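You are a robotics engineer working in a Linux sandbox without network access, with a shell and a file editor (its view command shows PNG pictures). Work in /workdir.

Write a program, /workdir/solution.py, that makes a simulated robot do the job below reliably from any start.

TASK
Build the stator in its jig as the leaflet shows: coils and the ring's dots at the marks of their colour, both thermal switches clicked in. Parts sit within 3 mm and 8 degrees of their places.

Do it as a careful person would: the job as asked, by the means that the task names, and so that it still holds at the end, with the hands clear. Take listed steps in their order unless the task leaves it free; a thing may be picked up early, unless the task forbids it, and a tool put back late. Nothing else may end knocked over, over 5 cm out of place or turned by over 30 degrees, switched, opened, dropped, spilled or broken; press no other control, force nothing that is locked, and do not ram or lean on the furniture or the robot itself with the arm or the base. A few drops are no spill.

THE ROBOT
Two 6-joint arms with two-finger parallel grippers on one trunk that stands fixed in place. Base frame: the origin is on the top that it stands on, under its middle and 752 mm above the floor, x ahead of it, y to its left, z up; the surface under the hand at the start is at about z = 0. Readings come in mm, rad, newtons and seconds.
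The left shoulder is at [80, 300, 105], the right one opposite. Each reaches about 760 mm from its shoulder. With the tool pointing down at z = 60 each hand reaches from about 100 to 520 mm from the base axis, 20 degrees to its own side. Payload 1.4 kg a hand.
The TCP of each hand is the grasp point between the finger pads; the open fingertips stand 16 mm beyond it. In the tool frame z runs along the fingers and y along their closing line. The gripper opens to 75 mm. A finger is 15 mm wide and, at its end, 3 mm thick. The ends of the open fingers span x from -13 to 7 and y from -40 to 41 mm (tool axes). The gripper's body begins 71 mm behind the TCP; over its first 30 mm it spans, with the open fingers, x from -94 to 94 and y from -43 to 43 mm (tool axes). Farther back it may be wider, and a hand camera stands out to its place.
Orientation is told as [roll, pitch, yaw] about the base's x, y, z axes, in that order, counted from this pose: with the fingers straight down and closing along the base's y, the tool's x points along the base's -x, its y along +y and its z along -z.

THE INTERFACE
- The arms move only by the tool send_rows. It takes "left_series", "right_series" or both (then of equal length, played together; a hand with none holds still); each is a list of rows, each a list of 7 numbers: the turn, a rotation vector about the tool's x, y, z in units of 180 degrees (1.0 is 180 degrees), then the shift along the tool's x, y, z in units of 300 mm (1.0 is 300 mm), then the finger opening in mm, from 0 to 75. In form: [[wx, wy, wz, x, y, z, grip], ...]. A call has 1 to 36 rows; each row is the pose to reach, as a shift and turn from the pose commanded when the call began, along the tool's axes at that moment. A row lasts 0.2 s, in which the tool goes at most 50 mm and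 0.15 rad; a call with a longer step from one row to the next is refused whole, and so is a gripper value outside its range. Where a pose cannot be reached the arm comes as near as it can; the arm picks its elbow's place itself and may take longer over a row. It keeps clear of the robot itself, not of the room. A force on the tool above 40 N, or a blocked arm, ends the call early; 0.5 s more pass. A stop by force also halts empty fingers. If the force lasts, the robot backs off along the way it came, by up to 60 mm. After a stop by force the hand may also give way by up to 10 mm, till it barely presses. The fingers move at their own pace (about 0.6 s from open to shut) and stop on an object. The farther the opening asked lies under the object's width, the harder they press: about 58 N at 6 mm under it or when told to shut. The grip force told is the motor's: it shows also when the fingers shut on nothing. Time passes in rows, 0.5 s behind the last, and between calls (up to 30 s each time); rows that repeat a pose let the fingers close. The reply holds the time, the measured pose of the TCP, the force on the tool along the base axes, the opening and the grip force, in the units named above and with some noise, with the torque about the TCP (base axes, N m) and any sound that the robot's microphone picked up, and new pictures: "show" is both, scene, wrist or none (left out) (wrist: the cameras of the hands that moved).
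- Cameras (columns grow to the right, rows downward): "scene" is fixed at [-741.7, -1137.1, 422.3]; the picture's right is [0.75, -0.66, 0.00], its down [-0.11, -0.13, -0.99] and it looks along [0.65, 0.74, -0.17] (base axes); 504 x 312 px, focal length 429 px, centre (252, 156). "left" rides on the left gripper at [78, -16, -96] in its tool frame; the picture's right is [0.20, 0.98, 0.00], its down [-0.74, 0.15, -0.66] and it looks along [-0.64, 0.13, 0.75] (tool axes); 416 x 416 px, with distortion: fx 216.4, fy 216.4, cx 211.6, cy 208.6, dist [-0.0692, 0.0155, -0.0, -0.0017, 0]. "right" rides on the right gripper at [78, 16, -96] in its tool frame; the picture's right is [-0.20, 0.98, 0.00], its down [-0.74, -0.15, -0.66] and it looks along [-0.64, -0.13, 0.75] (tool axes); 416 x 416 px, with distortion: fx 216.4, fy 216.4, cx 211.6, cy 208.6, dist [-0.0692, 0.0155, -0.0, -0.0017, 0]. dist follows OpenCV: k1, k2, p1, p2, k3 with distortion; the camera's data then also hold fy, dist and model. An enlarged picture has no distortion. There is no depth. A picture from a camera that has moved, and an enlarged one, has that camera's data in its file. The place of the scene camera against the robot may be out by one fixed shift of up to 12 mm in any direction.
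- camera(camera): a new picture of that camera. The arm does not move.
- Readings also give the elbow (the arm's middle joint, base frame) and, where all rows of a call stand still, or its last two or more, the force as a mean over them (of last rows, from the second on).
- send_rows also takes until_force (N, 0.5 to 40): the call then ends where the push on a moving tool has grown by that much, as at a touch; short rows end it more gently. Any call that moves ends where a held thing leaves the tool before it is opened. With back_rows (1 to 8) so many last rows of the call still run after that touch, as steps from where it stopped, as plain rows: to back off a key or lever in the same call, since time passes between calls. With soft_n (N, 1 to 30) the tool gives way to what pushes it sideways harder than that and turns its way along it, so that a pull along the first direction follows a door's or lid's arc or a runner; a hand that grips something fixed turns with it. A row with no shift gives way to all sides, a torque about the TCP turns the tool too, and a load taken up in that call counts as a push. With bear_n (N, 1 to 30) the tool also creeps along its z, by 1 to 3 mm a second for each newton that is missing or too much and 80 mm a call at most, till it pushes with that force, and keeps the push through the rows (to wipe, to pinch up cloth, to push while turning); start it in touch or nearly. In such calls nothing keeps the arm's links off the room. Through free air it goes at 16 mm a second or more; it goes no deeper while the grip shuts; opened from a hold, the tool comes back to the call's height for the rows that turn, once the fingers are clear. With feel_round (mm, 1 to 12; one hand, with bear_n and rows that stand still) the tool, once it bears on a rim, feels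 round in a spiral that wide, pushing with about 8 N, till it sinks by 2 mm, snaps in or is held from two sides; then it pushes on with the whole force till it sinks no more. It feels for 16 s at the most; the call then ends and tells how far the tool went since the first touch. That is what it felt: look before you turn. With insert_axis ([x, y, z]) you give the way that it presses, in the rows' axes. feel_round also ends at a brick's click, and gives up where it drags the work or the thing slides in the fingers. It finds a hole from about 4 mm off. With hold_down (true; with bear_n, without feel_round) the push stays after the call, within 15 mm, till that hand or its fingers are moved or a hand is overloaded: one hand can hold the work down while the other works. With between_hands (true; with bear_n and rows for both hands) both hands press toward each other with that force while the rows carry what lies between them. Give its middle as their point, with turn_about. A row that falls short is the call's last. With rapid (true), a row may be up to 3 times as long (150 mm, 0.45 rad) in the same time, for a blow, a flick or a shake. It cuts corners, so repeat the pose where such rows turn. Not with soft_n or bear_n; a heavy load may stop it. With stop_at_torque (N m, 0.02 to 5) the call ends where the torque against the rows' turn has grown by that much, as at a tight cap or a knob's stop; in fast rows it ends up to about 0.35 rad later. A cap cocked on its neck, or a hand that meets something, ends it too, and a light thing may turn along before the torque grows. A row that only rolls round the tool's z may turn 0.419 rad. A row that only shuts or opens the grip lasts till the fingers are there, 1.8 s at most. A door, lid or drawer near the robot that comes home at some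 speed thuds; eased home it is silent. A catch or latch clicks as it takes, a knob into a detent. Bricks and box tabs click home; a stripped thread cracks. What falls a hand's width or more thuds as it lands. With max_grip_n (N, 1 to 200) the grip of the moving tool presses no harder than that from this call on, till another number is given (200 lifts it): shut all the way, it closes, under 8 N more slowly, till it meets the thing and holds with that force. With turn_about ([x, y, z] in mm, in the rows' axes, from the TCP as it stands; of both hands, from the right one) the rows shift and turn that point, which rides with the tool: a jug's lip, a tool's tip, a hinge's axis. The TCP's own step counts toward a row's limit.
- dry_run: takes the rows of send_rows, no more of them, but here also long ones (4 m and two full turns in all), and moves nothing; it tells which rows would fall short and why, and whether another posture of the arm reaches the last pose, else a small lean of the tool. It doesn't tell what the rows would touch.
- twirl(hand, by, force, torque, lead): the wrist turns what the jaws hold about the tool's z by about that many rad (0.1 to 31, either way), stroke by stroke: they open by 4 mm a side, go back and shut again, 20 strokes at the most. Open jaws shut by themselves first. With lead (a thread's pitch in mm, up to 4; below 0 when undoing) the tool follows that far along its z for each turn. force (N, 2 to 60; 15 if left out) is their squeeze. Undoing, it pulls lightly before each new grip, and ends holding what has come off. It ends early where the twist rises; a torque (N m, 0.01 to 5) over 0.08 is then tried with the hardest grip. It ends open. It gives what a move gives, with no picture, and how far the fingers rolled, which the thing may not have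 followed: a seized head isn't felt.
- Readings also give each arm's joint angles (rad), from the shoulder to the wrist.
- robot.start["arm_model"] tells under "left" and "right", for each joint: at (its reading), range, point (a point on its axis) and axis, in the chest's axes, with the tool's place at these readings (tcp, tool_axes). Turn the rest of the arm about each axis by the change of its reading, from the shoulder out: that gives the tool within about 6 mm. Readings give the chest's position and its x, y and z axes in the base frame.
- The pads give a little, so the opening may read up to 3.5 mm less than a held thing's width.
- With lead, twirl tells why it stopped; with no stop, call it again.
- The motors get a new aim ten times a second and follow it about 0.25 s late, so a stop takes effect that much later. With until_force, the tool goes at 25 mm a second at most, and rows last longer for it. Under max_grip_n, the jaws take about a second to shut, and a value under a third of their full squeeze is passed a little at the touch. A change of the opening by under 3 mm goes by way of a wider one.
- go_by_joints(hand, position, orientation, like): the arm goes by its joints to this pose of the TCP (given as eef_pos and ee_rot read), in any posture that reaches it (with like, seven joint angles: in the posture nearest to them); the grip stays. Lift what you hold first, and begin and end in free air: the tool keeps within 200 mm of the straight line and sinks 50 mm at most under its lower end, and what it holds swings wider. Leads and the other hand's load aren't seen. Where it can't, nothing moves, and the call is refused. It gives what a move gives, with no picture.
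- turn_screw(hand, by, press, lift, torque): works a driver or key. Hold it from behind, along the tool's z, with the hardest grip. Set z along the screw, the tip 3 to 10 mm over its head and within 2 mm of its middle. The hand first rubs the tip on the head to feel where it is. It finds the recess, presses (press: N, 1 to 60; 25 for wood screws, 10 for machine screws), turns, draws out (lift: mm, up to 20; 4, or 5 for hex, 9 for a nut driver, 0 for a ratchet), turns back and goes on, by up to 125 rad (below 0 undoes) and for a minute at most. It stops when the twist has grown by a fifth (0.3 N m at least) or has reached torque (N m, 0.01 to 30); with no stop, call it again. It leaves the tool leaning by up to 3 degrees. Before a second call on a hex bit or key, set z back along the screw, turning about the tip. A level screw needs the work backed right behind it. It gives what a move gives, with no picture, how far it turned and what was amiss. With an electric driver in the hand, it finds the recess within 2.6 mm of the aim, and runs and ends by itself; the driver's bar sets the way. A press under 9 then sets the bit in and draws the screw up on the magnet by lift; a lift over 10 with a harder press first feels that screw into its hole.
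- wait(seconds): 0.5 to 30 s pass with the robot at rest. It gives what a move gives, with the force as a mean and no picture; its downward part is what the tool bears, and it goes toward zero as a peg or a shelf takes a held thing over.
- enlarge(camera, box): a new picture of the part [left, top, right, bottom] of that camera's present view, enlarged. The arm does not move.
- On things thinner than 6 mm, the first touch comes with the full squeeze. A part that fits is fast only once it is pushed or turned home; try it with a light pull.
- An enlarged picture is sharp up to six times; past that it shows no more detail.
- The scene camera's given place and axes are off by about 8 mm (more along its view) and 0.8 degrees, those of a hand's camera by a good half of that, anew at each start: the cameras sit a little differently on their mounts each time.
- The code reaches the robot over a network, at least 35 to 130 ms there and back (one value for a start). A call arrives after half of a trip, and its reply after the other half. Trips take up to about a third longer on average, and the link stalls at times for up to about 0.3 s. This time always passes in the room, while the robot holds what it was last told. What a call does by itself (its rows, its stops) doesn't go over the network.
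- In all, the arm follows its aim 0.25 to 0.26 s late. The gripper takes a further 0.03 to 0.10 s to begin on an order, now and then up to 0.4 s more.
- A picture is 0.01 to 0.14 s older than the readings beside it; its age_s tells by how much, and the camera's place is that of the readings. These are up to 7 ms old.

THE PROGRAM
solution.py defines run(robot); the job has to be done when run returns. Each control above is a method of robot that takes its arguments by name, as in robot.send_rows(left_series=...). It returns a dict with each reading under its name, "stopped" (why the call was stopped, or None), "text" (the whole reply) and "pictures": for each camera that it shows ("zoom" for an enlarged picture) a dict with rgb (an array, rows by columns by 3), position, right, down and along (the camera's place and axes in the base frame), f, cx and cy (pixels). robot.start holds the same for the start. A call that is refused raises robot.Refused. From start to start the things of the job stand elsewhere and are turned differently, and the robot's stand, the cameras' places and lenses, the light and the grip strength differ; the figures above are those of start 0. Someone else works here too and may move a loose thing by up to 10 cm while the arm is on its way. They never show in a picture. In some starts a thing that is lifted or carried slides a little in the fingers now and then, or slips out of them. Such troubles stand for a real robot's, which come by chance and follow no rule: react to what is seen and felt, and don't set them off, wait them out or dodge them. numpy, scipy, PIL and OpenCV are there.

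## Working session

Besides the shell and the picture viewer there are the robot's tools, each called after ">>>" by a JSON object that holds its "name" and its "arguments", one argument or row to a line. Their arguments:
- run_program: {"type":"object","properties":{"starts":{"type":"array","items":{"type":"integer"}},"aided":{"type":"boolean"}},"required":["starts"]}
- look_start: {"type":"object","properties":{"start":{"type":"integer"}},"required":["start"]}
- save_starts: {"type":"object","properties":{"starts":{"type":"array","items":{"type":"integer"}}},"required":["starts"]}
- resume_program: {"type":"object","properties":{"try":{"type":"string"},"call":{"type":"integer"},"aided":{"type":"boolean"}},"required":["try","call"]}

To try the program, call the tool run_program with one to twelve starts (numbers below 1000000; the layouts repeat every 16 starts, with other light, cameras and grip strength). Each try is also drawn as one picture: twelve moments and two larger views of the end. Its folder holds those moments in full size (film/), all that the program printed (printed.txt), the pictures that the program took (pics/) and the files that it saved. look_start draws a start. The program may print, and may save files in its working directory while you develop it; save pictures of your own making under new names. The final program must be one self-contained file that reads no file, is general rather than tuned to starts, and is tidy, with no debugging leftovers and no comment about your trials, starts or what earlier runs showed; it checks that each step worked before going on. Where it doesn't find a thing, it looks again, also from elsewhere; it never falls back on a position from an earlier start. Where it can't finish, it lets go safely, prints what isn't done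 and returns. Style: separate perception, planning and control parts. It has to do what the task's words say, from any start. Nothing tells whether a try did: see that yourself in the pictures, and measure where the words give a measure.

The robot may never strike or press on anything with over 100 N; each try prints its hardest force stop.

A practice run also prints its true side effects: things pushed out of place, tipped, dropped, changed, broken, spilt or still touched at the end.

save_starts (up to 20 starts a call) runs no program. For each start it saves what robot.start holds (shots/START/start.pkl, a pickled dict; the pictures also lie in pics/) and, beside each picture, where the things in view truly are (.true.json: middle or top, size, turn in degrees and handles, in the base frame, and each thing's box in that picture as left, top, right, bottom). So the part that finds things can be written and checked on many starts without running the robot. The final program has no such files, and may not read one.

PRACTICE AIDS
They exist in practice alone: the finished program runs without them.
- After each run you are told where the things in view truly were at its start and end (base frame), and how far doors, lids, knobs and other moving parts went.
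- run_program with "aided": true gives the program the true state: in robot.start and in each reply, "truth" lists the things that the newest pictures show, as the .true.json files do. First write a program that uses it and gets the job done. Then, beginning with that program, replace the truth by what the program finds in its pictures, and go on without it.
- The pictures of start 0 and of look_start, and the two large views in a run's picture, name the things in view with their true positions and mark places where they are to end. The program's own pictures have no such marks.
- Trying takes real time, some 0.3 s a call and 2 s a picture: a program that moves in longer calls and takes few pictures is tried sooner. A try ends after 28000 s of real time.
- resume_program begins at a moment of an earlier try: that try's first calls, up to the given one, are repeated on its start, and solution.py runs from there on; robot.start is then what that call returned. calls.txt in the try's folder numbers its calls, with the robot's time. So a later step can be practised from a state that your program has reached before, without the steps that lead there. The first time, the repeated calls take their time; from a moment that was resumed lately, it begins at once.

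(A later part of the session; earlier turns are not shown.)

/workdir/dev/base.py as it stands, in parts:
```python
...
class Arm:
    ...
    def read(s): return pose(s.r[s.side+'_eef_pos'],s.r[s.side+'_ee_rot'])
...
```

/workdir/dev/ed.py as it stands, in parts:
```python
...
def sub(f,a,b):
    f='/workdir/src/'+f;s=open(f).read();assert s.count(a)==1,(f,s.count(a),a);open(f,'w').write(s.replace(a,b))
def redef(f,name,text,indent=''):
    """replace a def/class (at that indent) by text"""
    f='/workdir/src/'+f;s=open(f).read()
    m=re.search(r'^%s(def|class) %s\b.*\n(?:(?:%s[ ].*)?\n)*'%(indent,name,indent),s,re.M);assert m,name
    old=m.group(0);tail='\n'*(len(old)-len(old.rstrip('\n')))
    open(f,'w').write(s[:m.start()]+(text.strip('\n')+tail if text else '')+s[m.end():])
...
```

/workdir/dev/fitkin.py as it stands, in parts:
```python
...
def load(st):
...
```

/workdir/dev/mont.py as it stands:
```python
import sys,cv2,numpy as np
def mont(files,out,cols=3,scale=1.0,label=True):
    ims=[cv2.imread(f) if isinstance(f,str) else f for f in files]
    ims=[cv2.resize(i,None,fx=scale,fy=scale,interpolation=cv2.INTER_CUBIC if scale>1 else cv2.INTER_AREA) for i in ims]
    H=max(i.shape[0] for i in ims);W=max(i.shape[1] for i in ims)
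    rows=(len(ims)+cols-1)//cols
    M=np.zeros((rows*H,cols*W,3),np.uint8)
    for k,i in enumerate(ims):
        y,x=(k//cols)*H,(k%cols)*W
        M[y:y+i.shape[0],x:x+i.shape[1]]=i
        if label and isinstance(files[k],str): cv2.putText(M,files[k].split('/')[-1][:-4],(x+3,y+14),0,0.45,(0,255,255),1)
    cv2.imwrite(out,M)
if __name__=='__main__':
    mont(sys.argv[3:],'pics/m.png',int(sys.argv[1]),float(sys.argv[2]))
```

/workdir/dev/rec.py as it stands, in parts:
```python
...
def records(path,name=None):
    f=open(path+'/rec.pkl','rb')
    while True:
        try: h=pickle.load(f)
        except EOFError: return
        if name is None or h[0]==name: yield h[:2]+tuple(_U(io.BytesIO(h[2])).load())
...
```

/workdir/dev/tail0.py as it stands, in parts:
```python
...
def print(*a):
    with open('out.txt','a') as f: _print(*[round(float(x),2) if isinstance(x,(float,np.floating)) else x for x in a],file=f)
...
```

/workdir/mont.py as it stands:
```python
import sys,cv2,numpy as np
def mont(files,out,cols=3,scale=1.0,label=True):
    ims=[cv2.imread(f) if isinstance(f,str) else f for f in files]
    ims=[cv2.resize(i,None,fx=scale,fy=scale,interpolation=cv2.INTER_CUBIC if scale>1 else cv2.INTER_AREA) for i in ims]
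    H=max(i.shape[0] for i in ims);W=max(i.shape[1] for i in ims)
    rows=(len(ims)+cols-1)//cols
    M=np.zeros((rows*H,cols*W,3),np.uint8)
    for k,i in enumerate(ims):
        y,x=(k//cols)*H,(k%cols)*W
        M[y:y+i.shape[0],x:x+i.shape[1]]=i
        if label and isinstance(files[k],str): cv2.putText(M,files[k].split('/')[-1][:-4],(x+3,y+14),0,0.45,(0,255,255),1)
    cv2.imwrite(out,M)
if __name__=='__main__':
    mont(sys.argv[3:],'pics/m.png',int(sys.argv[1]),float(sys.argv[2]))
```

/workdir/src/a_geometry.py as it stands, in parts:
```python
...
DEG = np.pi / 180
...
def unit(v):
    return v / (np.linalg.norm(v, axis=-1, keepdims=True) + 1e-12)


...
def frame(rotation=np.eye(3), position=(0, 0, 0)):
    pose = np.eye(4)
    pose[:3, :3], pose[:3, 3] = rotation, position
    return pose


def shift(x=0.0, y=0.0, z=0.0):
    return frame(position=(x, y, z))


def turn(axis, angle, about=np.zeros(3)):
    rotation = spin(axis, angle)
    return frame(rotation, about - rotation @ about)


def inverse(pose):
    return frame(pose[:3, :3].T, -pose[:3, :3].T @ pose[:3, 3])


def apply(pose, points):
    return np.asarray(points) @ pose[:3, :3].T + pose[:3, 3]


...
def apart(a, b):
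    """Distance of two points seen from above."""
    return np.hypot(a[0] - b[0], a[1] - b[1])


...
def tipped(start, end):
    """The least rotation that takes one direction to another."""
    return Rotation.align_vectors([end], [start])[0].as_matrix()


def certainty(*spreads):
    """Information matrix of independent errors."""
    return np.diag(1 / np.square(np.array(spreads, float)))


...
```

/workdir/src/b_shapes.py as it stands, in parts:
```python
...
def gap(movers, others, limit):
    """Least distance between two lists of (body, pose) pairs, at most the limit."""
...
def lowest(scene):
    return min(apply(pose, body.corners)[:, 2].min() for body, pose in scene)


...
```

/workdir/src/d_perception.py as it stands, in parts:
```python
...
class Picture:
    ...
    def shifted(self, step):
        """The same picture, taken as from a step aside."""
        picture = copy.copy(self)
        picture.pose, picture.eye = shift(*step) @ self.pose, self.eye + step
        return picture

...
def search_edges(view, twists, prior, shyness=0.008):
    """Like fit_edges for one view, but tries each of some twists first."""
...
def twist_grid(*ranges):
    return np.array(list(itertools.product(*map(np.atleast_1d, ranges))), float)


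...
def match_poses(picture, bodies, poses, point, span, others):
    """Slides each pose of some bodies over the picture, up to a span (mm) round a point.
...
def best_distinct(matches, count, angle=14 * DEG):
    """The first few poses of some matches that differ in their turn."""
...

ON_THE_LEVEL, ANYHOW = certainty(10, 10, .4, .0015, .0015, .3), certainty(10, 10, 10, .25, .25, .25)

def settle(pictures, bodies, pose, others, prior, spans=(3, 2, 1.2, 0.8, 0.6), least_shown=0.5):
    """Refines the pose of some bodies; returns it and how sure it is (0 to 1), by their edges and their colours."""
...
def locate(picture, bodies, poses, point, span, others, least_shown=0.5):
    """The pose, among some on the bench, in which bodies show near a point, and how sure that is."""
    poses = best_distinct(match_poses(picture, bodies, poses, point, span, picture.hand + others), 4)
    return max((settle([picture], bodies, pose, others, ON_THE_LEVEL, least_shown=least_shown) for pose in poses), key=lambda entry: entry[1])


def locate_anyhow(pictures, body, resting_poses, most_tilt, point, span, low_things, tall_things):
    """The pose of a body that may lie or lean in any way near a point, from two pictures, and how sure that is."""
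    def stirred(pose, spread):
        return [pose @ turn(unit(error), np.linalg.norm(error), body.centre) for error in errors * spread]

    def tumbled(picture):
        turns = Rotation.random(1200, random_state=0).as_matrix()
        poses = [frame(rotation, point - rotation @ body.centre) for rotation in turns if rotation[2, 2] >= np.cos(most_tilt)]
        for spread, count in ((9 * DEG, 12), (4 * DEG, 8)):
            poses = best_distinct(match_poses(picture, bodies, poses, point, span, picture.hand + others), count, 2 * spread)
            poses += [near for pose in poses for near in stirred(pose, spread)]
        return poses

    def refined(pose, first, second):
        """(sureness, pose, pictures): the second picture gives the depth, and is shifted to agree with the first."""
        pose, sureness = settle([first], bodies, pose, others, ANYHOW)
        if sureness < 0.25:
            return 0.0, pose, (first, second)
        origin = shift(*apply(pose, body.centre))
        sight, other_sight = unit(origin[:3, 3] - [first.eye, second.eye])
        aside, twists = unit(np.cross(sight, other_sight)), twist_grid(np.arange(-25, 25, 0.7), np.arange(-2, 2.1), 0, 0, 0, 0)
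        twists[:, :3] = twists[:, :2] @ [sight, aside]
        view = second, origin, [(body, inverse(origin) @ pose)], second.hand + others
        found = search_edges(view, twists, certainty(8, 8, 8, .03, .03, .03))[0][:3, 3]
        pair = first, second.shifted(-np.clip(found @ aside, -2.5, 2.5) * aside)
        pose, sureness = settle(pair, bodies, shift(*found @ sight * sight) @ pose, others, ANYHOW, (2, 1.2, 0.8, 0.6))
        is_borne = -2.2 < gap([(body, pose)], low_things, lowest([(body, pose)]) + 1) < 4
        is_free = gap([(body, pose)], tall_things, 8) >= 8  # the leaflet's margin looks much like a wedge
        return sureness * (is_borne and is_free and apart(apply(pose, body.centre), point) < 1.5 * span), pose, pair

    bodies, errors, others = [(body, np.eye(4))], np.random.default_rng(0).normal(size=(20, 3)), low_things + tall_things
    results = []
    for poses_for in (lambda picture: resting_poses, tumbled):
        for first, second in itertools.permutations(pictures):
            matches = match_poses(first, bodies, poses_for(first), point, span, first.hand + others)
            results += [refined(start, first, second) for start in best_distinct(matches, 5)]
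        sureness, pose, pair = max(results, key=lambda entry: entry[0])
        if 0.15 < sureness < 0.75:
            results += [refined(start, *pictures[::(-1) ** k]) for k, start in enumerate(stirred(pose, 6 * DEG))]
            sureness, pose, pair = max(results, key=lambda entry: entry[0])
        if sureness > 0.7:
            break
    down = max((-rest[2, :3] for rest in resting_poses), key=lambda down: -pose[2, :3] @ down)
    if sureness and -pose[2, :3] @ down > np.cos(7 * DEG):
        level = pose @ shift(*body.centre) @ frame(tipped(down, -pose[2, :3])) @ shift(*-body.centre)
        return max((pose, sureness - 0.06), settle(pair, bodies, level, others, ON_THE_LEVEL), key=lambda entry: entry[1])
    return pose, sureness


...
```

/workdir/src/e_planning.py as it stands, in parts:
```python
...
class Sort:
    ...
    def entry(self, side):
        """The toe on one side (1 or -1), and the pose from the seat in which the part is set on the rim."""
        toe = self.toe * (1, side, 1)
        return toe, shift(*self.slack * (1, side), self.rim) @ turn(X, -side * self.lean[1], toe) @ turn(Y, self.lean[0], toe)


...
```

```bash
cd /workdir && cp -r src src_043 && cat mk.sh dev/ed.py dev/sl.py dev/x8.py dev/x13.py dev/cfg.py; cat dev/t15.py dev/t16.py dev/reg.sh dev/g.sh; ls runs | tail -20
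```

```text
#!/bin/sh
cd /workdir; cat src/[a-h]_*.py dev/rec.py dev/tail0.py "$@" > solution.py; python3 -m py_compile solution.py
import re
def sub(f,a,b):
    f='/workdir/src/'+f;s=open(f).read();assert s.count(a)==1,(f,s.count(a),a);open(f,'w').write(s.replace(a,b))
def redef(f,name,text,indent=''):
    """replace a def/class (at that indent) by text"""
    f='/workdir/src/'+f;s=open(f).read()
    m=re.search(r'^%s(def|class) %s\b.*\n(?:(?:%s[ ].*)?\n)*'%(indent,name,indent),s,re.M);assert m,name
    old=m.group(0);tail='\n'*(len(old)-len(old.rstrip('\n')))
    open(f,'w').write(s[:m.start()]+(text.strip('\n')+tail if text else '')+s[m.end():])
def add(f,text):
    f='/workdir/src/'+f;s=open(f).read();open(f,'w').write(s.rstrip('\n')+'\n\n'+('' if text.lstrip('\n').startswith(' ') else '\n')+text.strip('\n')+'\n\n\n')
import glob,pickle,sys,time,json,os
for _f in sorted(glob.glob('/workdir/src/[a-h]_*.py')): exec(compile(open(_f).read(),_f,'exec'))
sys.path.insert(0,'/workdir/dev')
from mont import mont
np.set_printoptions(precision=2,suppress=True,linewidth=200)
def overlay(picture,scene,count,scale=1,text='',gain=1.2):
    im=cv2.resize(np.clip(picture.rgb[...,::-1]*gain,0,255).astype(np.uint8),None,fx=scale,fy=scale,interpolation=cv2.INTER_CUBIC)
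    if count:
        for u in visible_edges(picture,scene,count)[1]: cv2.circle(im,tuple((((u+0.5)*scale-0.5)*16).round().astype(int).tolist()),11,(0,255,0),-1,cv2.LINE_AA,4)
    cv2.putText(im,text,(3,14),0,0.5,(0,255,255),1)
    return im
def reading(r,s): return frame(Rotation.from_euler('xyz',r[s+'_ee_rot']).as_matrix()@DOWN,r[s+'_eef_pos'])
exec(open('/workdir/dev/rec.py').read())
def ov(picture,scene,count,text,crop=1):
    im=np.clip(picture.rgb[...,::-1]*1.25,0,255).astype(np.uint8).copy()
    P,u,n,s,f=visible_edges(picture,scene,count);sc=picture.scale(P.mean(0));off,g=seek_edges(picture,u,n,s,f,max(1.5,0.6*sc));ok=(g>2.5)&(abs(off)<3*np.hypot(.3,.07*sc))
    c=u.mean(0);h=max(60,int(abs(u-c).max()*1.15));k=400/(2*h)
    im=cv2.warpAffine(im,np.array([[k,0,200-k*c[0]],[0,k,200-k*c[1]]]),(400,400),flags=cv2.INTER_CUBIC)
    for p,o in zip((u-c)*k+200,ok): cv2.circle(im,tuple((p*16).round().astype(int).tolist()),14,(0,255,0) if o else (255,0,255),-1,cv2.LINE_AA,4)
    cv2.putText(im,text,(3,14),0,0.5,(0,255,255),1);return im
exec(open('/workdir/dev/tail0.py').read().replace('def overlay','def overlay_').replace('_print=print\ndef print','def _unused'))
import traceback
build=run
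def run(robot):
    robot=Log(robot)
    for n in ('locate','search_edges','fit_edges','locate_anyhow','locate_over_seat'): record(n,lambda:robot.n)
    try: build(robot)
    except Exception as e:
        print(traceback.format_exc());_print('CRASH',robot.n,repr(e)[:200])
    _print(open('out.txt').read().strip().split('\n')[-1][:100])
# own test drops: the fingers are opened at a random row of a carry
START=int(os.getcwd().split('start')[-1]);_rng=np.random.default_rng(START+1000*SEED);_done={}
_follow=Cell._follow_route
def _follow_route(self,arm,goal,opening=None,shake=0.0):
    load=arm.load
    if load and START in DROPS and _done.get(load.part.kind,0)<DROPS[START].get(load.part.kind,0) and not getattr(load.part,'was_dropped',0):
        waypoints=route(arm.model,self.bench,arm.joints,goal,arm.width,load)
        if waypoints is not None:
            _done[load.part.kind]=_done.get(load.part.kind,0)+1;load.part.was_dropped=1
            W=np.array([arm.joints]+waypoints);P=np.vstack([np.linspace(a,b,int(abs(a-b).max()/0.05)+2)[1:] for a,b in zip(W,W[1:])])
            k=int(len(P)*min(1,_rng.uniform(*SPAN)));k=max(k,1)
            arm.go(list(P[:k]));arm.load=None
            print('OWN DROP',load.part.kind,k,len(P),apply(arm.tool@load.pose,load.part.body.centre))
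            arm.play([arm.holding(j) for j in list(P[k:k+3])+[P[min(k+2,len(P)-1)]]],load.grip.width+14);arm.set_fingers(0);arm.load=load
            if arm.is_empty: raise Failure('own drop')
    _follow(self,arm,goal,opening,shake)
Cell._follow_route=_follow_route
_M=MISHAP;_LOST={}
def MISHAP(cell,kind,f):
    global _BAD
    if 'own drop' in str(f): return dump(cell,'state%d.pkl'%cell.arms['left'].robot.n)
    _BAD=0;_M(cell,kind,f)
    if 'nowhere' in str(f) or 'no way' in str(f):
        _LOST[kind]=_LOST.get(kind,0)+(1 if 'nowhere' in str(f) else 0.5)
        if _LOST[kind]>=1:
            _LOST[kind]=0;WANTED[kind]-=1;cell.bench.losses=[l for l in cell.bench.losses if l[0]!=kind];_print('GIVEN UP',kind);print('GIVEN UP',kind)
            if kind in('yoke','ring'): raise SystemError('dev abort')
SEED=0;SPAN=(0.15,1.1)
DROPS={s:dict(wedge=3,ring=1,switch=2) for s in (96,99,101,109)}
exec(open('/workdir/dev/sl.py').read())
nm={id(YOKE):'yoke',id(WEDGE):'wedge',id(SWITCH):'switch',**{id(COILS[c]):'coil' for c in COILS}}
for run,calls in eval(sys.argv[1]).items():
  b=restore(None,sorted(glob.glob('/workdir/runs/'+run+'/state*.pkl'))[0]).bench
  for name,n,a,k,r in records('/workdir/runs/'+run,'locate_anyhow'):
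    if calls is None or n in calls:
        a=list(a);t=time.time()
        if len(a)==6: a.insert(5,max(40,a[1].radius))
        if len(a)==7: a[-1:]=[a[-1][:next((i for i,o in enumerate(a[-1]) if o[0] is MAST),None)],b.tall_things('right')[::2]]
        p,s=locate_anyhow(*a);print(run,n,nm.get(id(a[1]),'ring'),'%.2f -> %.2f'%(r[1],s),p is not None and (apply(p,a[1].centre).round(1),p[2,:3],round(gap([(a[1],p)],a[-2],9),1)),'%.0fs'%(time.time()-t),flush=True)
exec(open('/workdir/dev/sl.py').read())
ims=[]
for run,calls in eval(sys.argv[1]).items():
  b=restore(None,sorted(glob.glob('/workdir/runs/'+run+'/state*.pkl'))[0]).bench
  for name,n,a,k,r in records('/workdir/runs/'+run,'locate_anyhow'):
    if n in calls:
        a=list(a)
        if len(a)==6: a.insert(5,max(40,a[1].radius))
        if len(a)==7: a[-1:]=[a[-1][:next((i for i,o in enumerate(a[-1]) if o[0] is MAST),None)],b.tall_things('right')[::2]]
        p,s=locate_anyhow(*a);ps,body,others=a[0],a[1],a[-1]+a[-2]
        if p is None: p=r[0]
        for q in ps:
            try: ims.append(ov(q,[(body,p)]+others+q.hand,1,'%d %.2f'%(n,s)))
            except Exception as e: ims.append(cv2.resize(np.clip(q.rgb[...,::-1]*1.2,0,255).astype(np.uint8),(400,400)))
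            if p is not None: print(n,np.array(colour_agreement(q,[(body,p)],others+q.hand)),fit_edges([(q,p,[(body,np.eye(4))],others+q.hand)],ANYHOW,(0.6,))[2],apply(p,body.centre))
mont(ims,'/workdir/pics/m.png',4,0.85)
(python3 dev/t15.py "{'042_start8':None,'042_start7':None,'041_start6':None,'041_start11':[117,159,242,272,421,439,483,563,574,511,525]}" > /tmp/a.txt &  python3 dev/t15.py "{'041_start12':[261,355,383,387,407,446,552,560,617,379,637]}" > /tmp/b.txt; wait); cat /tmp/a.txt /tmp/b.txt | sed 's/array//g;s/np.float64//' | cut -c1-200
# summary of a run from the first drop on
awk '/OWN DROP|left the tool|left the fingers/{f=1} f' runs/$1/out.txt | grep -E "^==|OWN|examine|^[a-z]+:|^ width|down|touched|again|GIVEN|^#" | grep -v "own drop" | sed 's/array//g;s/np.float64//g' | tr -s ' ' | cut -c1-150
039_start14
039_start4
040_start1
040_start10
040_start14
040_start9
041_start11
041_start12
041_start14
041_start6
041_start9
042_start14
042_start15
042_start6
042_start7
042_start8
043_start101
043_start109
043_start96
043_start99
```

```bash
cd /workdir && cat > dev/do.py <<'EOF'
from ed import *
sub('d_perception.py',"ON_THE_LEVEL, ANYHOW = certainty(10, 10, .4, .0015, .0015, .3), certainty(10, 10, 10, .25, .25, .25)",
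"ON_THE_BENCH = certainty(10, 10, .4, .0015, .0015, .3)\nON_ANY_LEVEL, ANYHOW = certainty(10, 10, 10, .0015, .0015, .3), certainty(10, 10, 10, .25, .25, .25)")
sub('d_perception.py',"others, ON_THE_LEVEL, least_shown=least_shown)","others, ON_THE_BENCH, least_shown=least_shown)")
redef('d_perception.py','locate_anyhow','''
def locate_anyhow(pictures, body, resting_poses, most_tilt, point, span, low_things, tall_things):
    """The pose of a body that may lie or lean in any way near a point, from two pictures, and how sure that is."""
    def stirred(pose, spread):
        return [pose @ turn(unit(error), np.linalg.norm(error), body.centre) for error in errors * spread]

    def tumbled(picture):
        turns = Rotation.random(1200, random_state=0).as_matrix()
        poses = [frame(rotation, point - rotation @ body.centre) for rotation in turns if rotation[2, 2] >= np.cos(most_tilt)]
        for spread, count in ((9 * DEG, 12), (4 * DEG, 8)):
            poses = best_distinct(match_poses(picture, bodies, poses, point, span, picture.hand + others), count, 2 * spread)
            poses += [near for pose in poses for near in stirred(pose, spread)]
        return poses

    def levelled(pose):
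        down = max((-rest[2, :3] for rest in resting_poses), key=lambda down: -pose[2, :3] @ down)
        return pose @ shift(*body.centre) @ frame(tipped(down, -pose[2, :3])) @ shift(*-body.centre)

    def refined(pose, first, second, prior):
        """The second picture gives the depth, and is shifted to agree with the first. A level pose is the likelier."""
        pose, sureness = settle([first], bodies, pose, others, prior)
        if sureness < 0.2:
            return pose, 0.0
        origin = shift(*apply(pose, body.centre))
        sight, other_sight = unit(origin[:3, 3] - [first.eye, second.eye])
        aside, twists = unit(np.cross(sight, other_sight)), twist_grid(np.arange(-25, 25, 0.7), np.arange(-2, 2.1), 0, 0, 0, 0)
        twists[:, :3] = twists[:, :2] @ [sight, aside]
        view = second, origin, [(body, inverse(origin) @ pose)], second.hand + others
        found = search_edges(view, twists, certainty(8, 8, 8, .03, .03, .03))[0][:3, 3]
        pair = first, second.shifted(-np.clip(found @ aside, -2.5, 2.5) * aside)
        pose, sureness = settle(pair, bodies, shift(*found @ sight * sight) @ pose, others, prior, (2, 1.2, 0.8, 0.6))
        is_borne = -2.2 < gap([(body, pose)], low_things, lowest([(body, pose)]) + 1) < 4
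        is_free = gap([(body, pose)], tall_things, 8) >= 8  # the leaflet's margin looks much like a wedge
        is_near = apart(apply(pose, body.centre), point) < 1.5 * span
        return pose, (sureness + 0.08 * (prior is ON_ANY_LEVEL)) * (is_borne and is_free and is_near)

    def best():
        return max(results, key=lambda entry: entry[1])

    bodies, errors, others = [(body, np.eye(4))], np.random.default_rng(0).normal(size=(20, 3)), low_things + tall_things
    results = []
    for poses_for, priors in ((lambda picture: resting_poses, (ON_ANY_LEVEL, ANYHOW)), (tumbled, (ANYHOW,))):
        for first, second in itertools.permutations(pictures):
            matches = match_poses(first, bodies, poses_for(first), point, span, first.hand + others)
            results += [refined(start, first, second, prior) for start in best_distinct(matches, 5) for prior in priors]
        if 0.15 < best()[1] < 0.75:
            results += [refined(start, *pictures[::(-1) ** k], ANYHOW) for k, start in enumerate(stirred(best()[0], 6 * DEG))]
        results += [refined(levelled(best()[0]), *pair, ON_ANY_LEVEL) for pair in itertools.permutations(pictures)]
        if best()[1] > 0.7:
            break
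    return best()
''')
EOF
cd dev && python3 do.py && cd .. && for r in 043_start96 043_start99 043_start101 043_start109; do echo $r; grep examine runs/$r/out.txt | sed 's/array//g;s/np.float64//g' | tr -s ' ' | awk '$0 !~ / 0.0 /' | cut -c1-150; done
```

```text
043_start96
 examine wedge [405.52 -6.44 14. ] 0.98 (([406.27, -4.01, 10.32]), ([-0., -1., -0.]), (-60.44154027318348)) 308
 examine wedge [429.86 143.32 12. ] 0.39 (([438.07, 140.23, 2.98]), ([-0.18, 0.98, -0. ]), (-108.77093262804155)) 329
 examine wedge [ 371.99 -213. 22.41] 0.02 (([ 423.09, -202.23, 44.59]), ([-0.79, 0.38, 0.49]), (149.64883267553725)) 387
 examine wedge [409.07 139.84 12. ] 0.63 (([438.85, 141.34, 3.14]), ([-0.03, -1. , 0. ]), (71.51716054855518)) 428
 examine wedge [390.47 -99.88 12. ] 0.98 (([ 380.44, -100.98, 28.75]), ([ 0., -0., 1.]), (141.42218275164427)) 448
 examine wedge [ 407.89 -143.07 24.47] 0.06 (([ 394.47, -129.27, 46.04]), ([-0.08, 0.48, 0.87]), (-2.2070218085576507)) 452
 examine wedge [ 430.55 -149.24 12. ] 0.25 (([ 399.23, -139.35, 39.96]), ([-0.9 , -0.11, -0.41]), (28.998623613481335)) 473
 examine wedge [ 410.45 -113.32 12. ] 0.12 (([ 400.52, -131.4 , 33.21]), ([ 0.08, -0.26, -0.96]), (-3.3945890298729737)) 526
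 examine wedge [-41.58 476.42 12. ] 0.11 (([-54.45, 521.18, 6.72]), ([0.65, 0.76, 0.01]), (178.32379200957405)) 552
 examine ring [ 206.83 -113.27 14. ] 0.21 (([ 213.39, -114.87, 10.17]), ([-0., -0., 1.]), (1.9775590228866466)) 799
 examine ring [ 184.17 -114.52 14. ] 0.27 (([ 213.42, -115.28, 12.1 ]), ([-0., -0., 1.]), (100.81631452995792)) 841
043_start99
 examine wedge [ 382.89 -130.4 12. ] 0.91 (([ 369.63, -132.26, 28.95]), ([0., 0., 1.]), (145.60579844042482)) 335
 examine wedge [ 383.1 -112.3 12. ] 0.97 (([ 381.8 , -113.02, 12.54]), ([-1., 0., -0.]), (66.40671435501967)) 354
 examine wedge [ 371.29 -100.79 12. ] 0.93 (([361.27, -99.43, 11.3 ]), ([ 0.17, -0.96, 0.23]), (5.320363188622527)) 376
 examine wedge [ 394.35 -115.53 12. ] 0.85 (([ 389.38, -111.12, 6.53]), ([-0.29, -0.95, -0.08]), (-127.61969481380925)) 386
 examine ring [332.74 -1.54 49.35] 0.82 (([322.45, -8.5 , 71.92]), ([ 0., -0., 1.]), (-89.76448867562323)) 607
 examine switch [ 301.67 -167.28 12. ] 0.72 (([ 299.31, -163.94, 10.62]), ([-0., 0., 1.]), (69.22963181000684)) 627
 examine switch [ 292.65 -123.22 12. ] 0.68 (([ 295.9 , -117.17, 3.54]), ([-0., -1., 0.]), (175.94562626893565)) 645
043_start101
 examine wedge [349.87 -1.73 12. ] 0.93 (([352.69, -1.68, 8.72]), ([-0.23, -0.96, -0.13]), (-122.66334015644478)) 302
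 examine wedge [319.04 -60.95 12. ] 0.84 (([323.5 , -56.44, 2.14]), ([ 0., -1., -0.]), (-14.699353632448318)) 324
 examine wedge [353.95 -52.29 12. ] 0.84 (([358.29, -49.7 , 4.95]), ([-0.32, -0.95, 0.01]), (163.77669194913932)) 344
 examine wedge [282.35 326.55 12. ] 0.76 (([285.75, 329.34, 2.91]), ([ 0.04, -1. , -0.02]), (-8.891097898089413)) 507
043_start109
 examine wedge [388.87 -48.18 12. ] 0.82 (([390.78, -47.21, 9.51]), ([ 0.02, -0.97, 0.22]), (1.1514170029833848)) 326
 examine wedge [331.32 -33.11 14. ] 0.87 (([334.89, -32.96, 10.25]), ([ 0., -1., -0.]), (87.09046703526059)) 346
 examine wedge [298.57 -96.22 12. ] 0.65 (([303.25, -94.43, 3.7 ]), ([ 0.29, -0.96, 0.02]), (35.78167186096276)) 368
 examine wedge [299.72 -96.12 12. ] 0.69 (([303.33, -94.71, 2.39]), ([ 0.09, -1. , 0. ]), (35.97231693444401)) 516
 examine ring [196.55 -76.17 14. ] 0.76 (([199.07, -81.71, 11.45]), ([-0., -0., 1.]), (55.31365784933689)) 582
 examine switch [336.1 -94.16 12. ] 0.88 (([328.45, -97.86, 8.83]), ([-1., 0., -0.]), (-151.98707909690665)) 629
 examine switch [ 187.89 -238.05 12. ] 0.79 (([ 196.69, -237.78, 6.76]), ([-1., 0., 0.]), (-166.85499209556525)) 647
 examine switch [ 340.34 -110.48 12. ] 0.79 (([ 336.96, -116.52, 3.65]), ([ 0., -1., -0.]), (-76.45956609623416)) 735
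```

```bash
cd /workdir && (python3 dev/t15.py "{'043_start96':[308,329,428,448,387,452,473,526,552],'043_start99':[335,354,376,386,607,627,645]}" > /tmp/a.txt & python3 dev/t15.py "{'043_start101':[302,324,344,507],'043_start109':[326,346,368,516,582,629,647,735]}" > /tmp/b.txt; wait); cat /tmp/a.txt /tmp/b.txt | sed 's/array//g;s/np.float64//' | tr -s ' ' | cut -c1-200
```

```text
043_start96 308 wedge 0.98 -> 1.05 (([406.3, -4. , 10.3]), ([-0., -1., -0.]), (-0.1)) 4s
043_start96 329 wedge 0.39 -> 0.65 (([438.6, 140.8, 2.7]), ([ 0., -1., 0.]), 9) 20s
043_start96 387 wedge 0.02 -> 0.00 (([ 368.4, -182.3, 10.5]), ([-1., 0., -0.]), (-3.4)) 6s
043_start96 428 wedge 0.63 -> 0.69 (([438.8, 141.3, 3.1]), ([-0.03, -1. , 0. ]), 9) 17s
043_start96 448 wedge 0.98 -> 1.04 (([ 380.2, -101.1, 28.7]), ([0., 0., 1.]), (-1.2)) 3s
043_start96 452 wedge 0.06 -> 0.06 (([ 394.5, -129.3, 46.3]), ([-0.07, 0.48, 0.88]), (2.5)) 7s
043_start96 473 wedge 0.25 -> 0.26 (([ 399. , -139.4, 40.1]), ([-0.91, -0.11, -0.41]), (-0.8)) 11s
043_start96 526 wedge 0.12 -> 0.00 (([ 397.5, -138.8, 32.4]), ([ 0., -0., 1.]), (-7.4)) 8s
043_start96 552 wedge 0.11 -> 0.18 (([-54.4, 519.7, 6.9]), ([0.67, 0.74, 0.01]), 9) 7s
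043_start99 335 wedge 0.91 -> 1.01 (([ 369.6, -132.2, 29. ]), ([ 0., -0., 1.]), (1.7)) 5s
043_start99 354 wedge 0.97 -> 1.05 (([ 381.9, -113.1, 13. ]), ([-1., 0., -0.]), (0.7)) 3s
043_start99 376 wedge 0.93 -> 0.93 (([361.3, -99.4, 11.3]), ([ 0.17, -0.96, 0.23]), (1.2)) 2s
043_start99 386 wedge 0.85 -> 0.85 (([ 389.4, -111.1, 6.5]), ([-0.29, -0.95, -0.08]), (-0.3)) 4s
043_start99 607 ring 0.82 -> 0.90 (([322.1, -8.8, 71.8]), ([ 0., -0., 1.]), (-1.3)) 43s
043_start99 627 switch 0.72 -> 0.83 (([ 299.8, -163.8, 10.8]), ([-0., -0., 1.]), 9) 5s
043_start99 645 switch 0.68 -> 0.83 (([ 295.8, -117.2, 3.7]), ([-0., -1., 0.]), 9) 4s
043_start101 302 wedge 0.93 -> 0.93 (([352.7, -1.7, 8.7]), ([-0.23, -0.96, -0.13]), (0.2)) 4s
043_start101 324 wedge 0.84 -> 1.06 (([323.5, -56.4, 2.2]), ([-0., -1., 0.]), 9) 2s
043_start101 344 wedge 0.84 -> 0.86 (([357.4, -50.2, 5. ]), ([-0., -1., 0.]), (-0.6)) 3s
043_start101 507 wedge 0.76 -> 1.00 (([286.4, 329.5, 2.6]), ([ 0., -1., -0.]), 9) 3s
043_start109 326 wedge 0.82 -> 0.82 (([390.8, -47.2, 9.5]), ([ 0.02, -0.97, 0.22]), (0.8)) 3s
043_start109 346 wedge 0.87 -> 0.97 (([335. , -32.9, 10.3]), ([ 0., -1., -0.]), (-0.1)) 4s
043_start109 368 wedge 0.65 -> 0.70 (([303.4, -94.7, 3.2]), ([ 0., -1., 0.]), 9) 6s
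043_start109 516 wedge 0.69 -> 0.75 (([303.3, -94.7, 2.4]), ([ 0.09, -1. , 0. ]), 9) 6s
043_start109 582 ring 0.76 -> 0.84 (([198.7, -81. , 11.2]), ([-0., -0., 1.]), 9) 11s
043_start109 629 switch 0.88 -> 0.96 (([328.5, -97.9, 8.8]), ([-1., -0., -0.]), 9) 3s
043_start109 647 switch 0.79 -> 0.88 (([ 196.7, -237.8, 6.7]), ([-1., 0., 0.]), 9) 3s
043_start109 735 switch 0.79 -> 0.88 (([ 336.9, -116.4, 3.6]), ([ 0., -1., -0.]), 9) 4s
```

```bash
cd /workdir && python3 dev/t16.py "{'043_start96':[329,428],'043_start101':[344],'043_start109':[368,516],'043_start99':[386]}"
```

```text
329 [0.81 1.  ] 0.690558576371725 [438.62 140.83   2.68]
329 [0.82 1.  ] 0.7972350230414749 [438.62 140.83   2.68]
428 [0.68 1.  ] 0.848133198789102 [438.85 141.34   3.14]
428 [0.72 1.  ] 0.5231788079470199 [438.85 141.34   3.14]
344 [0.79 1.  ] 0.9638989169675091 [357.44 -50.25   4.97]
344 [0.78 1.  ] 0.880382775119617 [357.44 -50.25   4.97]
368 [0.56 1.  ] 0.892672858617131 [303.4  -94.66   3.25]
368 [0.59 1.  ] 0.8449252962390522 [303.4  -94.66   3.25]
516 [0.57 1.  ] 0.8268008474576272 [303.33 -94.71   2.39]
516 [0.63 1.  ] 0.8815207780725023 [303.33 -94.71   2.39]
386 [0.88 0.83] 0.9868680236375574 [ 389.38 -111.12    6.53]
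386 [0.82 0.8 ] 0.8112676056338028 [ 389.38 -111.12    6.53]
```

View /workdir/pics/m.png

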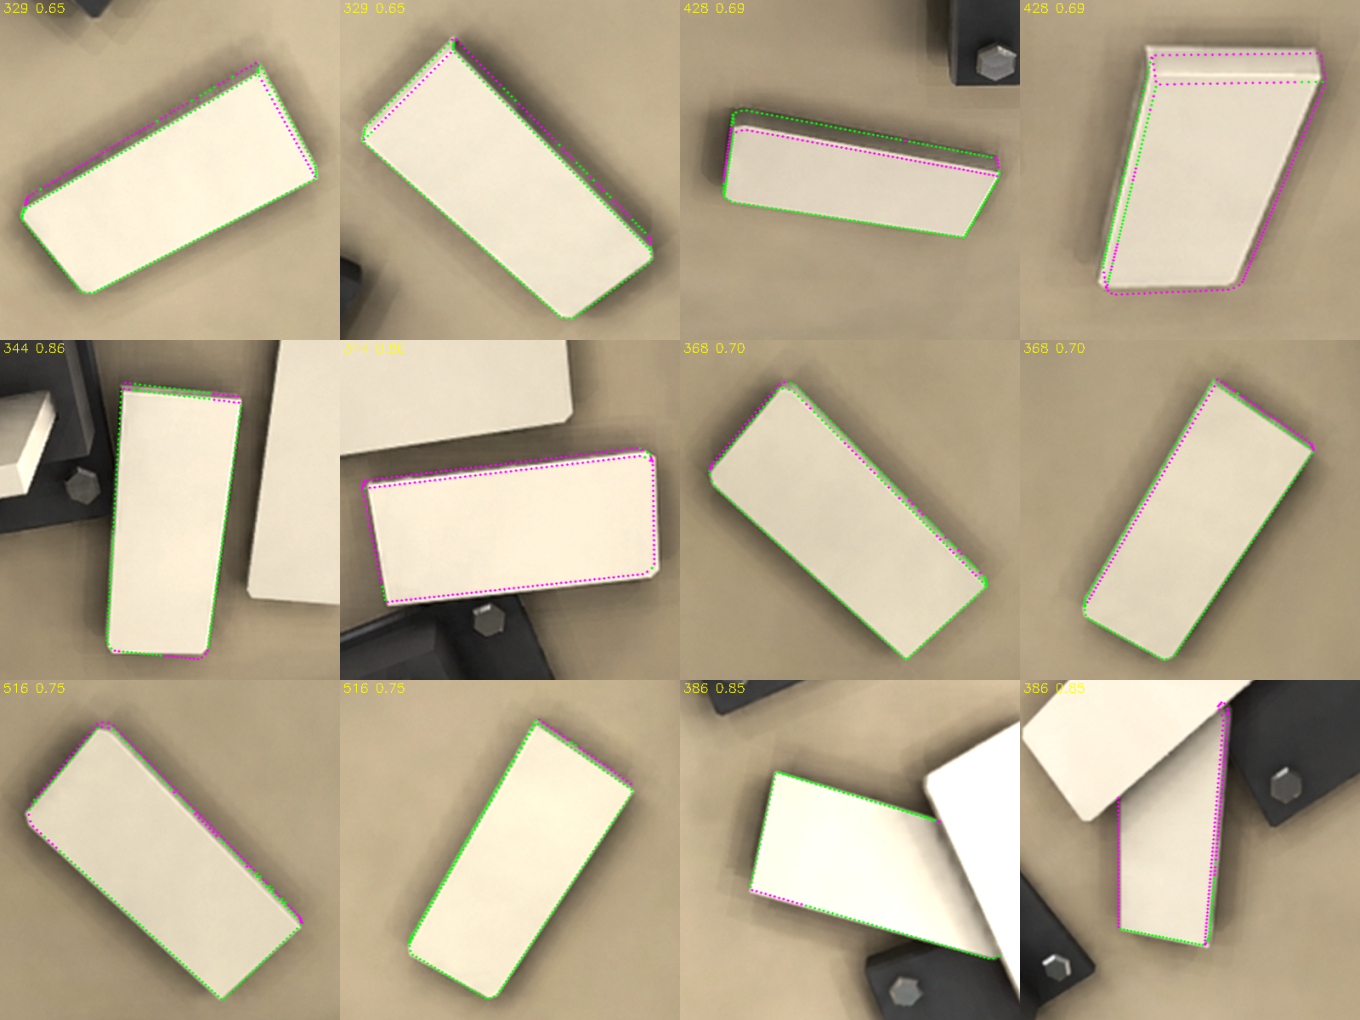

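```bash
cd /workdir && python3 dev/t16.py "{'043_start96':[387,448,452,473,526]}"; awk '/OWN DROP/{f++} f>=3' runs/043_start96/out.txt | sed 's/array//g;s/np.float64//g' | tr -s ' ' | cut -c1-150 | head -40
```

```text
387 [0.43 0.25] 0.7122641509433961 [ 368.39 -182.32   10.49]
387 [-0.41  1.  ] 0.11457772996234535 [ 368.39 -182.32   10.49]
448 [0.72 0.99] 0.9553472987872108 [ 380.17 -101.11   28.68]
448 [0.83 1.  ] 1.0 [ 380.17 -101.11   28.68]
452 [0.49 1.  ] 0.4850299401197606 [ 394.51 -129.27   46.28]
452 [-0.26  1.  ] 0.17034376603386356 [ 394.51 -129.27   46.28]
473 [0.58 0.99] 0.6969205834683955 [ 399.02 -139.38   40.13]
473 [0.1 0.9] 0.20231213872832374 [ 399.02 -139.38   40.13]
526 [0.88 0.87] 0.9059334298118669 [ 397.54 -138.81   32.41]
526 [0.59 0.85] 0.691358024691358 [ 397.54 -138.81   32.41]
OWN DROP wedge 27 41 [ 379.79 -101.16 114.33]
TEXT 439 ['heard: thud'] ['heard']
wedge: own drop
 inspect 1.0 [ 0.63 0.53 0.46 0.01 -0.01 0.03]
 inspect 0.4 [-3.8 3.04 -0.6 -0.13 0.02 -1.09]
 examine wedge [390.47 -99.88 12. ] 0.98 (([ 380.44, -100.98, 28.75]), ([ 0., -0., 1.]), (141.42218275164427)) 448
 examine wedge [ 407.89 -143.07 24.47] 0.06 (([ 394.47, -129.27, 46.04]), ([-0.08, 0.48, 0.87]), (-2.2070218085576507)) 452
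 examine wedge [ 372.83 -225.75 22.93] 0.0 (([ 394.61, -214.21, 35.13]), ([-0. , 0.01, 1. ]), (-2.085154330733142)) 456
 examine wedge [ 428.81 -179.16 12. ] 0.0 (([ 398.37, -143.92, 21.63]), ([-1. , -0.03, 0.02]), (146.00396474348378)) 467
 examine wedge [ 430.55 -149.24 12. ] 0.25 (([ 399.23, -139.35, 39.96]), ([-0.9 , -0.11, -0.41]), (28.998623613481335)) 473
 examine wedge [161.73 -85.9 21.81] 0.0 (([ 165.96, -116.63, -3. ]), ([-1. , -0.01, -0.03]), (3.2061929692825615)) 479
 examine wedge [ 157.35 -128.18 21.82] 0.0 (([ 154.77, -106.24, 19.39]), ([-0.98, 0.08, 0.17]), (-178.7039646301242)) 483
 examine wedge [ 50.71 -204.14 12. ] 0.0 (([ -58.94, -239.62, 10.32]), ([-0.91, 0.41, -0.01]), (12.60460631478829)) 487
TEXT 504 ["left hand out of reach, approached as far as the arm can: row 12 (row 12: the arm would meet the robot's body; short by 5.0 mm and 0.105 ra
 visit the arm fell short
 examine wedge [ -93.98 -135.62 12. ] 0.0 (([ -77.8 , -125.53, 20.23]), ([ 0.15, -0.87, 0.46]), (-178.58336217297622)) 510
 examine wedge [ 368.66 -251.22 18.69] 0.0 (([ 384.69, -213.51, 28.7 ]), ([0., 0., 1.]), (48.0)) 518
 examine wedge [ 410.45 -113.32 12. ] 0.12 (([ 400.52, -131.4 , 33.21]), ([ 0.08, -0.26, -0.96]), (-3.3945890298729737)) 526
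 examine wedge [-64.74 -97.66 12. ] 0.0 (([-52.92, -61.25, 40.59]), ([0.03, 0.04, 1. ]), (86.04217530133502)) 536
 examine wedge [-95.4 129.88 12. ] 0.0 (([-134.67, 130.35, 18.18]), ([-0.09, -0.99, 0.09]), (-55.08446696858042)) 541
 examine wedge [-177.97 252.67 12. ] 0.0 (([-185.09, 250.8 , 3.34]), ([ 0.1 , -0.99, 0.12]), (-84.74809306307709)) 545
 examine wedge [-41.58 476.42 12. ] 0.11 (([-54.45, 521.18, 6.72]), ([0.65, 0.76, 0.01]), (178.32379200957405)) 552
 examine wedge [-46.27 419.6 12. ] 0.0 (([-62.25, 455.02, -0.74]), ([ 0.33, -0.91, 0.26]), (-178.7298556303143)) 558
 examine wedge [-56.05 165.27 12. ] 0.0 (([-96.45, 156.86, 4.29]), ([ 0.11, -0.99, 0.03]), (-38.24686143648654)) 564
 examine wedge [-156.23 -101.51 12. ] 0.0 (([-133.05, -95.54, -1.75]), ([-0.18, -0.98, -0.11]), (13.847277843961656)) 569
 examine wedge [-57.78 205.38 12. ] 0.0 (([-102.35, 214.04, 7.18]), ([ 0.07, -1. , -0.06]), (-96.44805242276388)) 578
 examine wedge [ -69.27 -166.33 12. ] 0.0 (([ -82.33, -146.02, 3.09]), ([-0.36, -0.93, 0.01]), (-1.6620268157423812)) 591
 examine wedge [-149.7 76.83 12. ] 0.0 (([-189.4 , 82.15, -1.72]), ([-0.18, -0.98, 0.1 ]), (-104.85819658203604)) 596
 examine wedge [ -73.38 -226.55 12. ] 0.0 (([ -75.45, -269.18, 23.08]), ([ 0.01, -0.98, -0.18]), (172.55756882820555)) 603
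wedge: it is nowhere to be seen
GIVEN UP wedge
== wedge right 1.21 True 0 [ 380.44 -100.98 28.75] [-0. -0. -1.] 4.6 607
 inspect 0.88 [-0.18 -0.14 -0.42 0.1 -0.03 -0.03]
 inspect 0.86 [-0.27 0.23 -0.16 0.05 0.02 0.05]
 inspect 0.87 [ 0.12 0.32 -0.55 0.11 0. 0.05]
 at grip [ 0.59 1.63 2.34 -0.33 -0.21 0.11]
 inspect 0.85 [-0.07 -0.52 -0.55 0.13 0.03 0.09]
 at grip [-0.03 1.42 1.88 -0.22 -0.23 -0.12]
 slips 8.5 0.25 0.25 [0. 0. 0.] 
 fit 0.96 [ 0.82 -0.22 0.08 -0.01 0.03 -0.33]
```

View /workdir/pics/m.png

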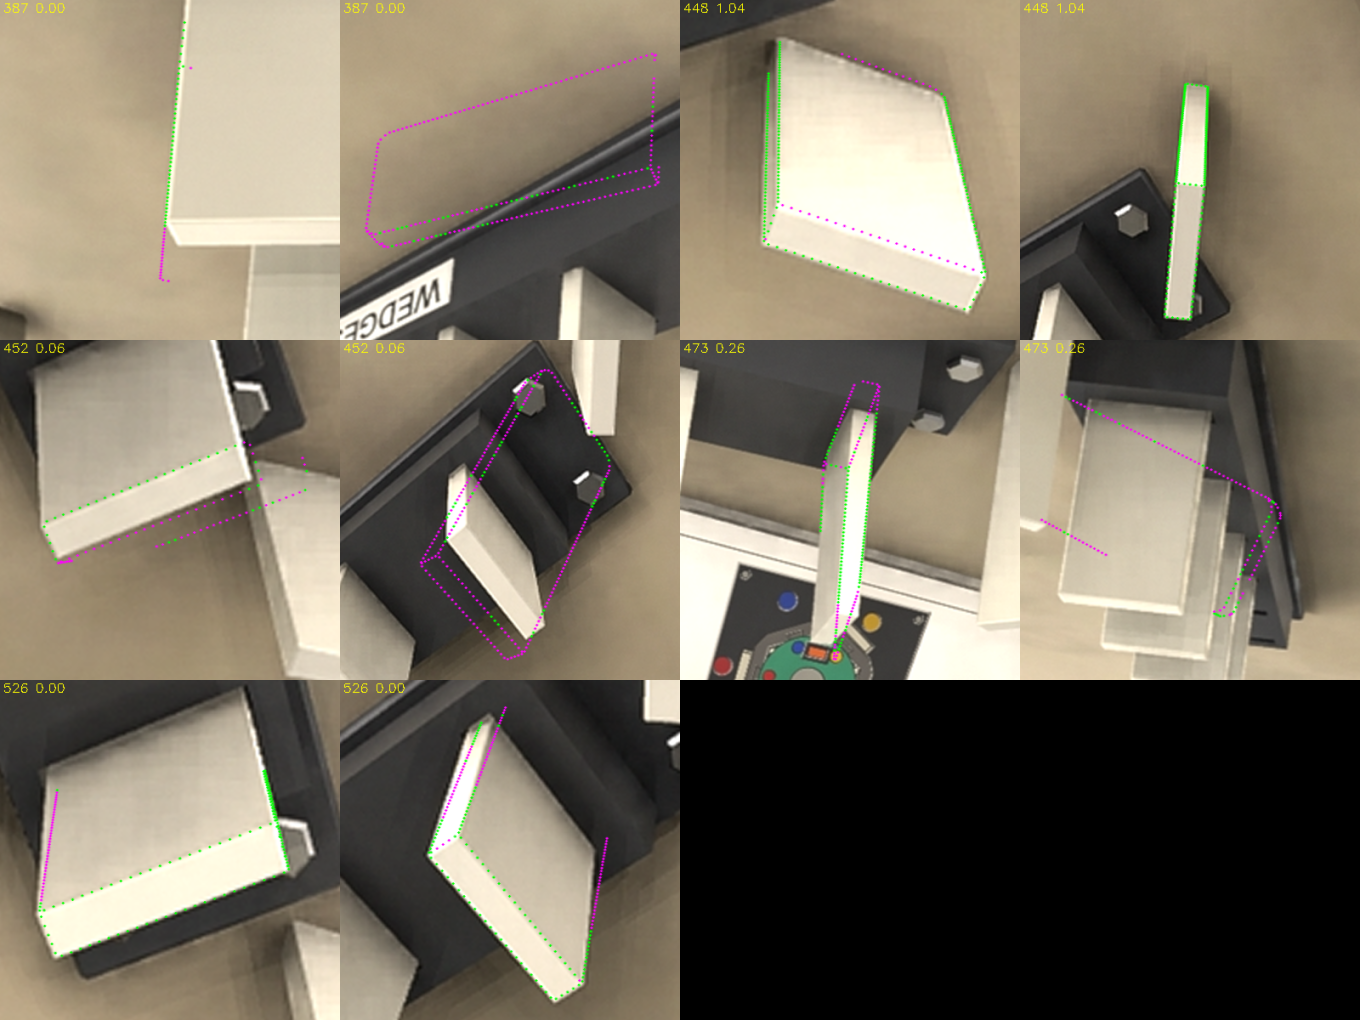

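```bash
cd /workdir && cat > dev/t18.py <<'EOF'
exec(open('/workdir/dev/sl.py').read())
ims=[]
for run,calls in eval(sys.argv[1]).items():
  for name,n,a,k,r in records('/workdir/runs/'+run,'locate_anyhow'):
    if n in calls:
        q=a[0][0]
        im=cv2.resize(np.clip(q.rgb[...,::-1]*1.1,0,255).astype(np.uint8),(400,400));cv2.putText(im,'%d %s'%(n,a[4].round()),(3,14),0,0.5,(0,255,255),1);ims.append(im)
mont(ims,'/workdir/pics/m.png',5,0.68)
EOF
python3 dev/t18.py "{'043_start96':[456,467,479,483,487,510,518,536,541,545,552,558,564,569,578,591,596,603]}"; python3 - <<'EOF'
import glob,json
import numpy as np
P=[]
for f in sorted(glob.glob('/workdir/shots/*/pics/*scene*.true.json')):
    d=json.load(open(f))
    if not P: print(str(d)[:600])
    for t in (d if isinstance(d,list) else d.get('things',d.values())):
        try: P.append(t.get('middle') or t.get('top'))
        except Exception as e: pass
P=np.array([p for p in P if p]);print(P.min(0),P.max(0),len(P))
EOF
```

```text
{'time_s': 0.0, 'things': [{'name': 'stator yoke', 'centre': [411.0, 198.0, 14.0], 'size': [102.0, 110.0, 28.0], 'yaw': -94.0, 'tilt': 0, 'foot_top_z': [0.0, 28.0], 'box': [235, 177, 261, 190]}, {'name': 'red coil', 'centre': [177.0, 90.0, 32.0], 'size': [26.0, 39.0, 63.0], 'yaw': 35.0, 'tilt': 0, 'foot_top_z': [0.0, 63.0], 'box': [215, 185, 225, 203]}, {'name': 'slot wedge', 'centre': [400.0, -130.0, 33.0], 'size': [24.0, 5.0, 58.0], 'yaw': 0.0, 'tilt': 0, 'foot_top_z': [4.0, 62.0], 'box': [303, 185, 308, 198]}, {'name': 'yellow coil', 'centre': [402.0, 425.0, 32.0], 'size': [26.0, 39.0, 63.0Traceback (most recent call last):
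  File "<stdin>", line 10, in <module>
    return umr_minimum(a, axis, None, out, keepdims, initial, where)
ValueError: zero-size array to reduction operation minimum which has no identity
```

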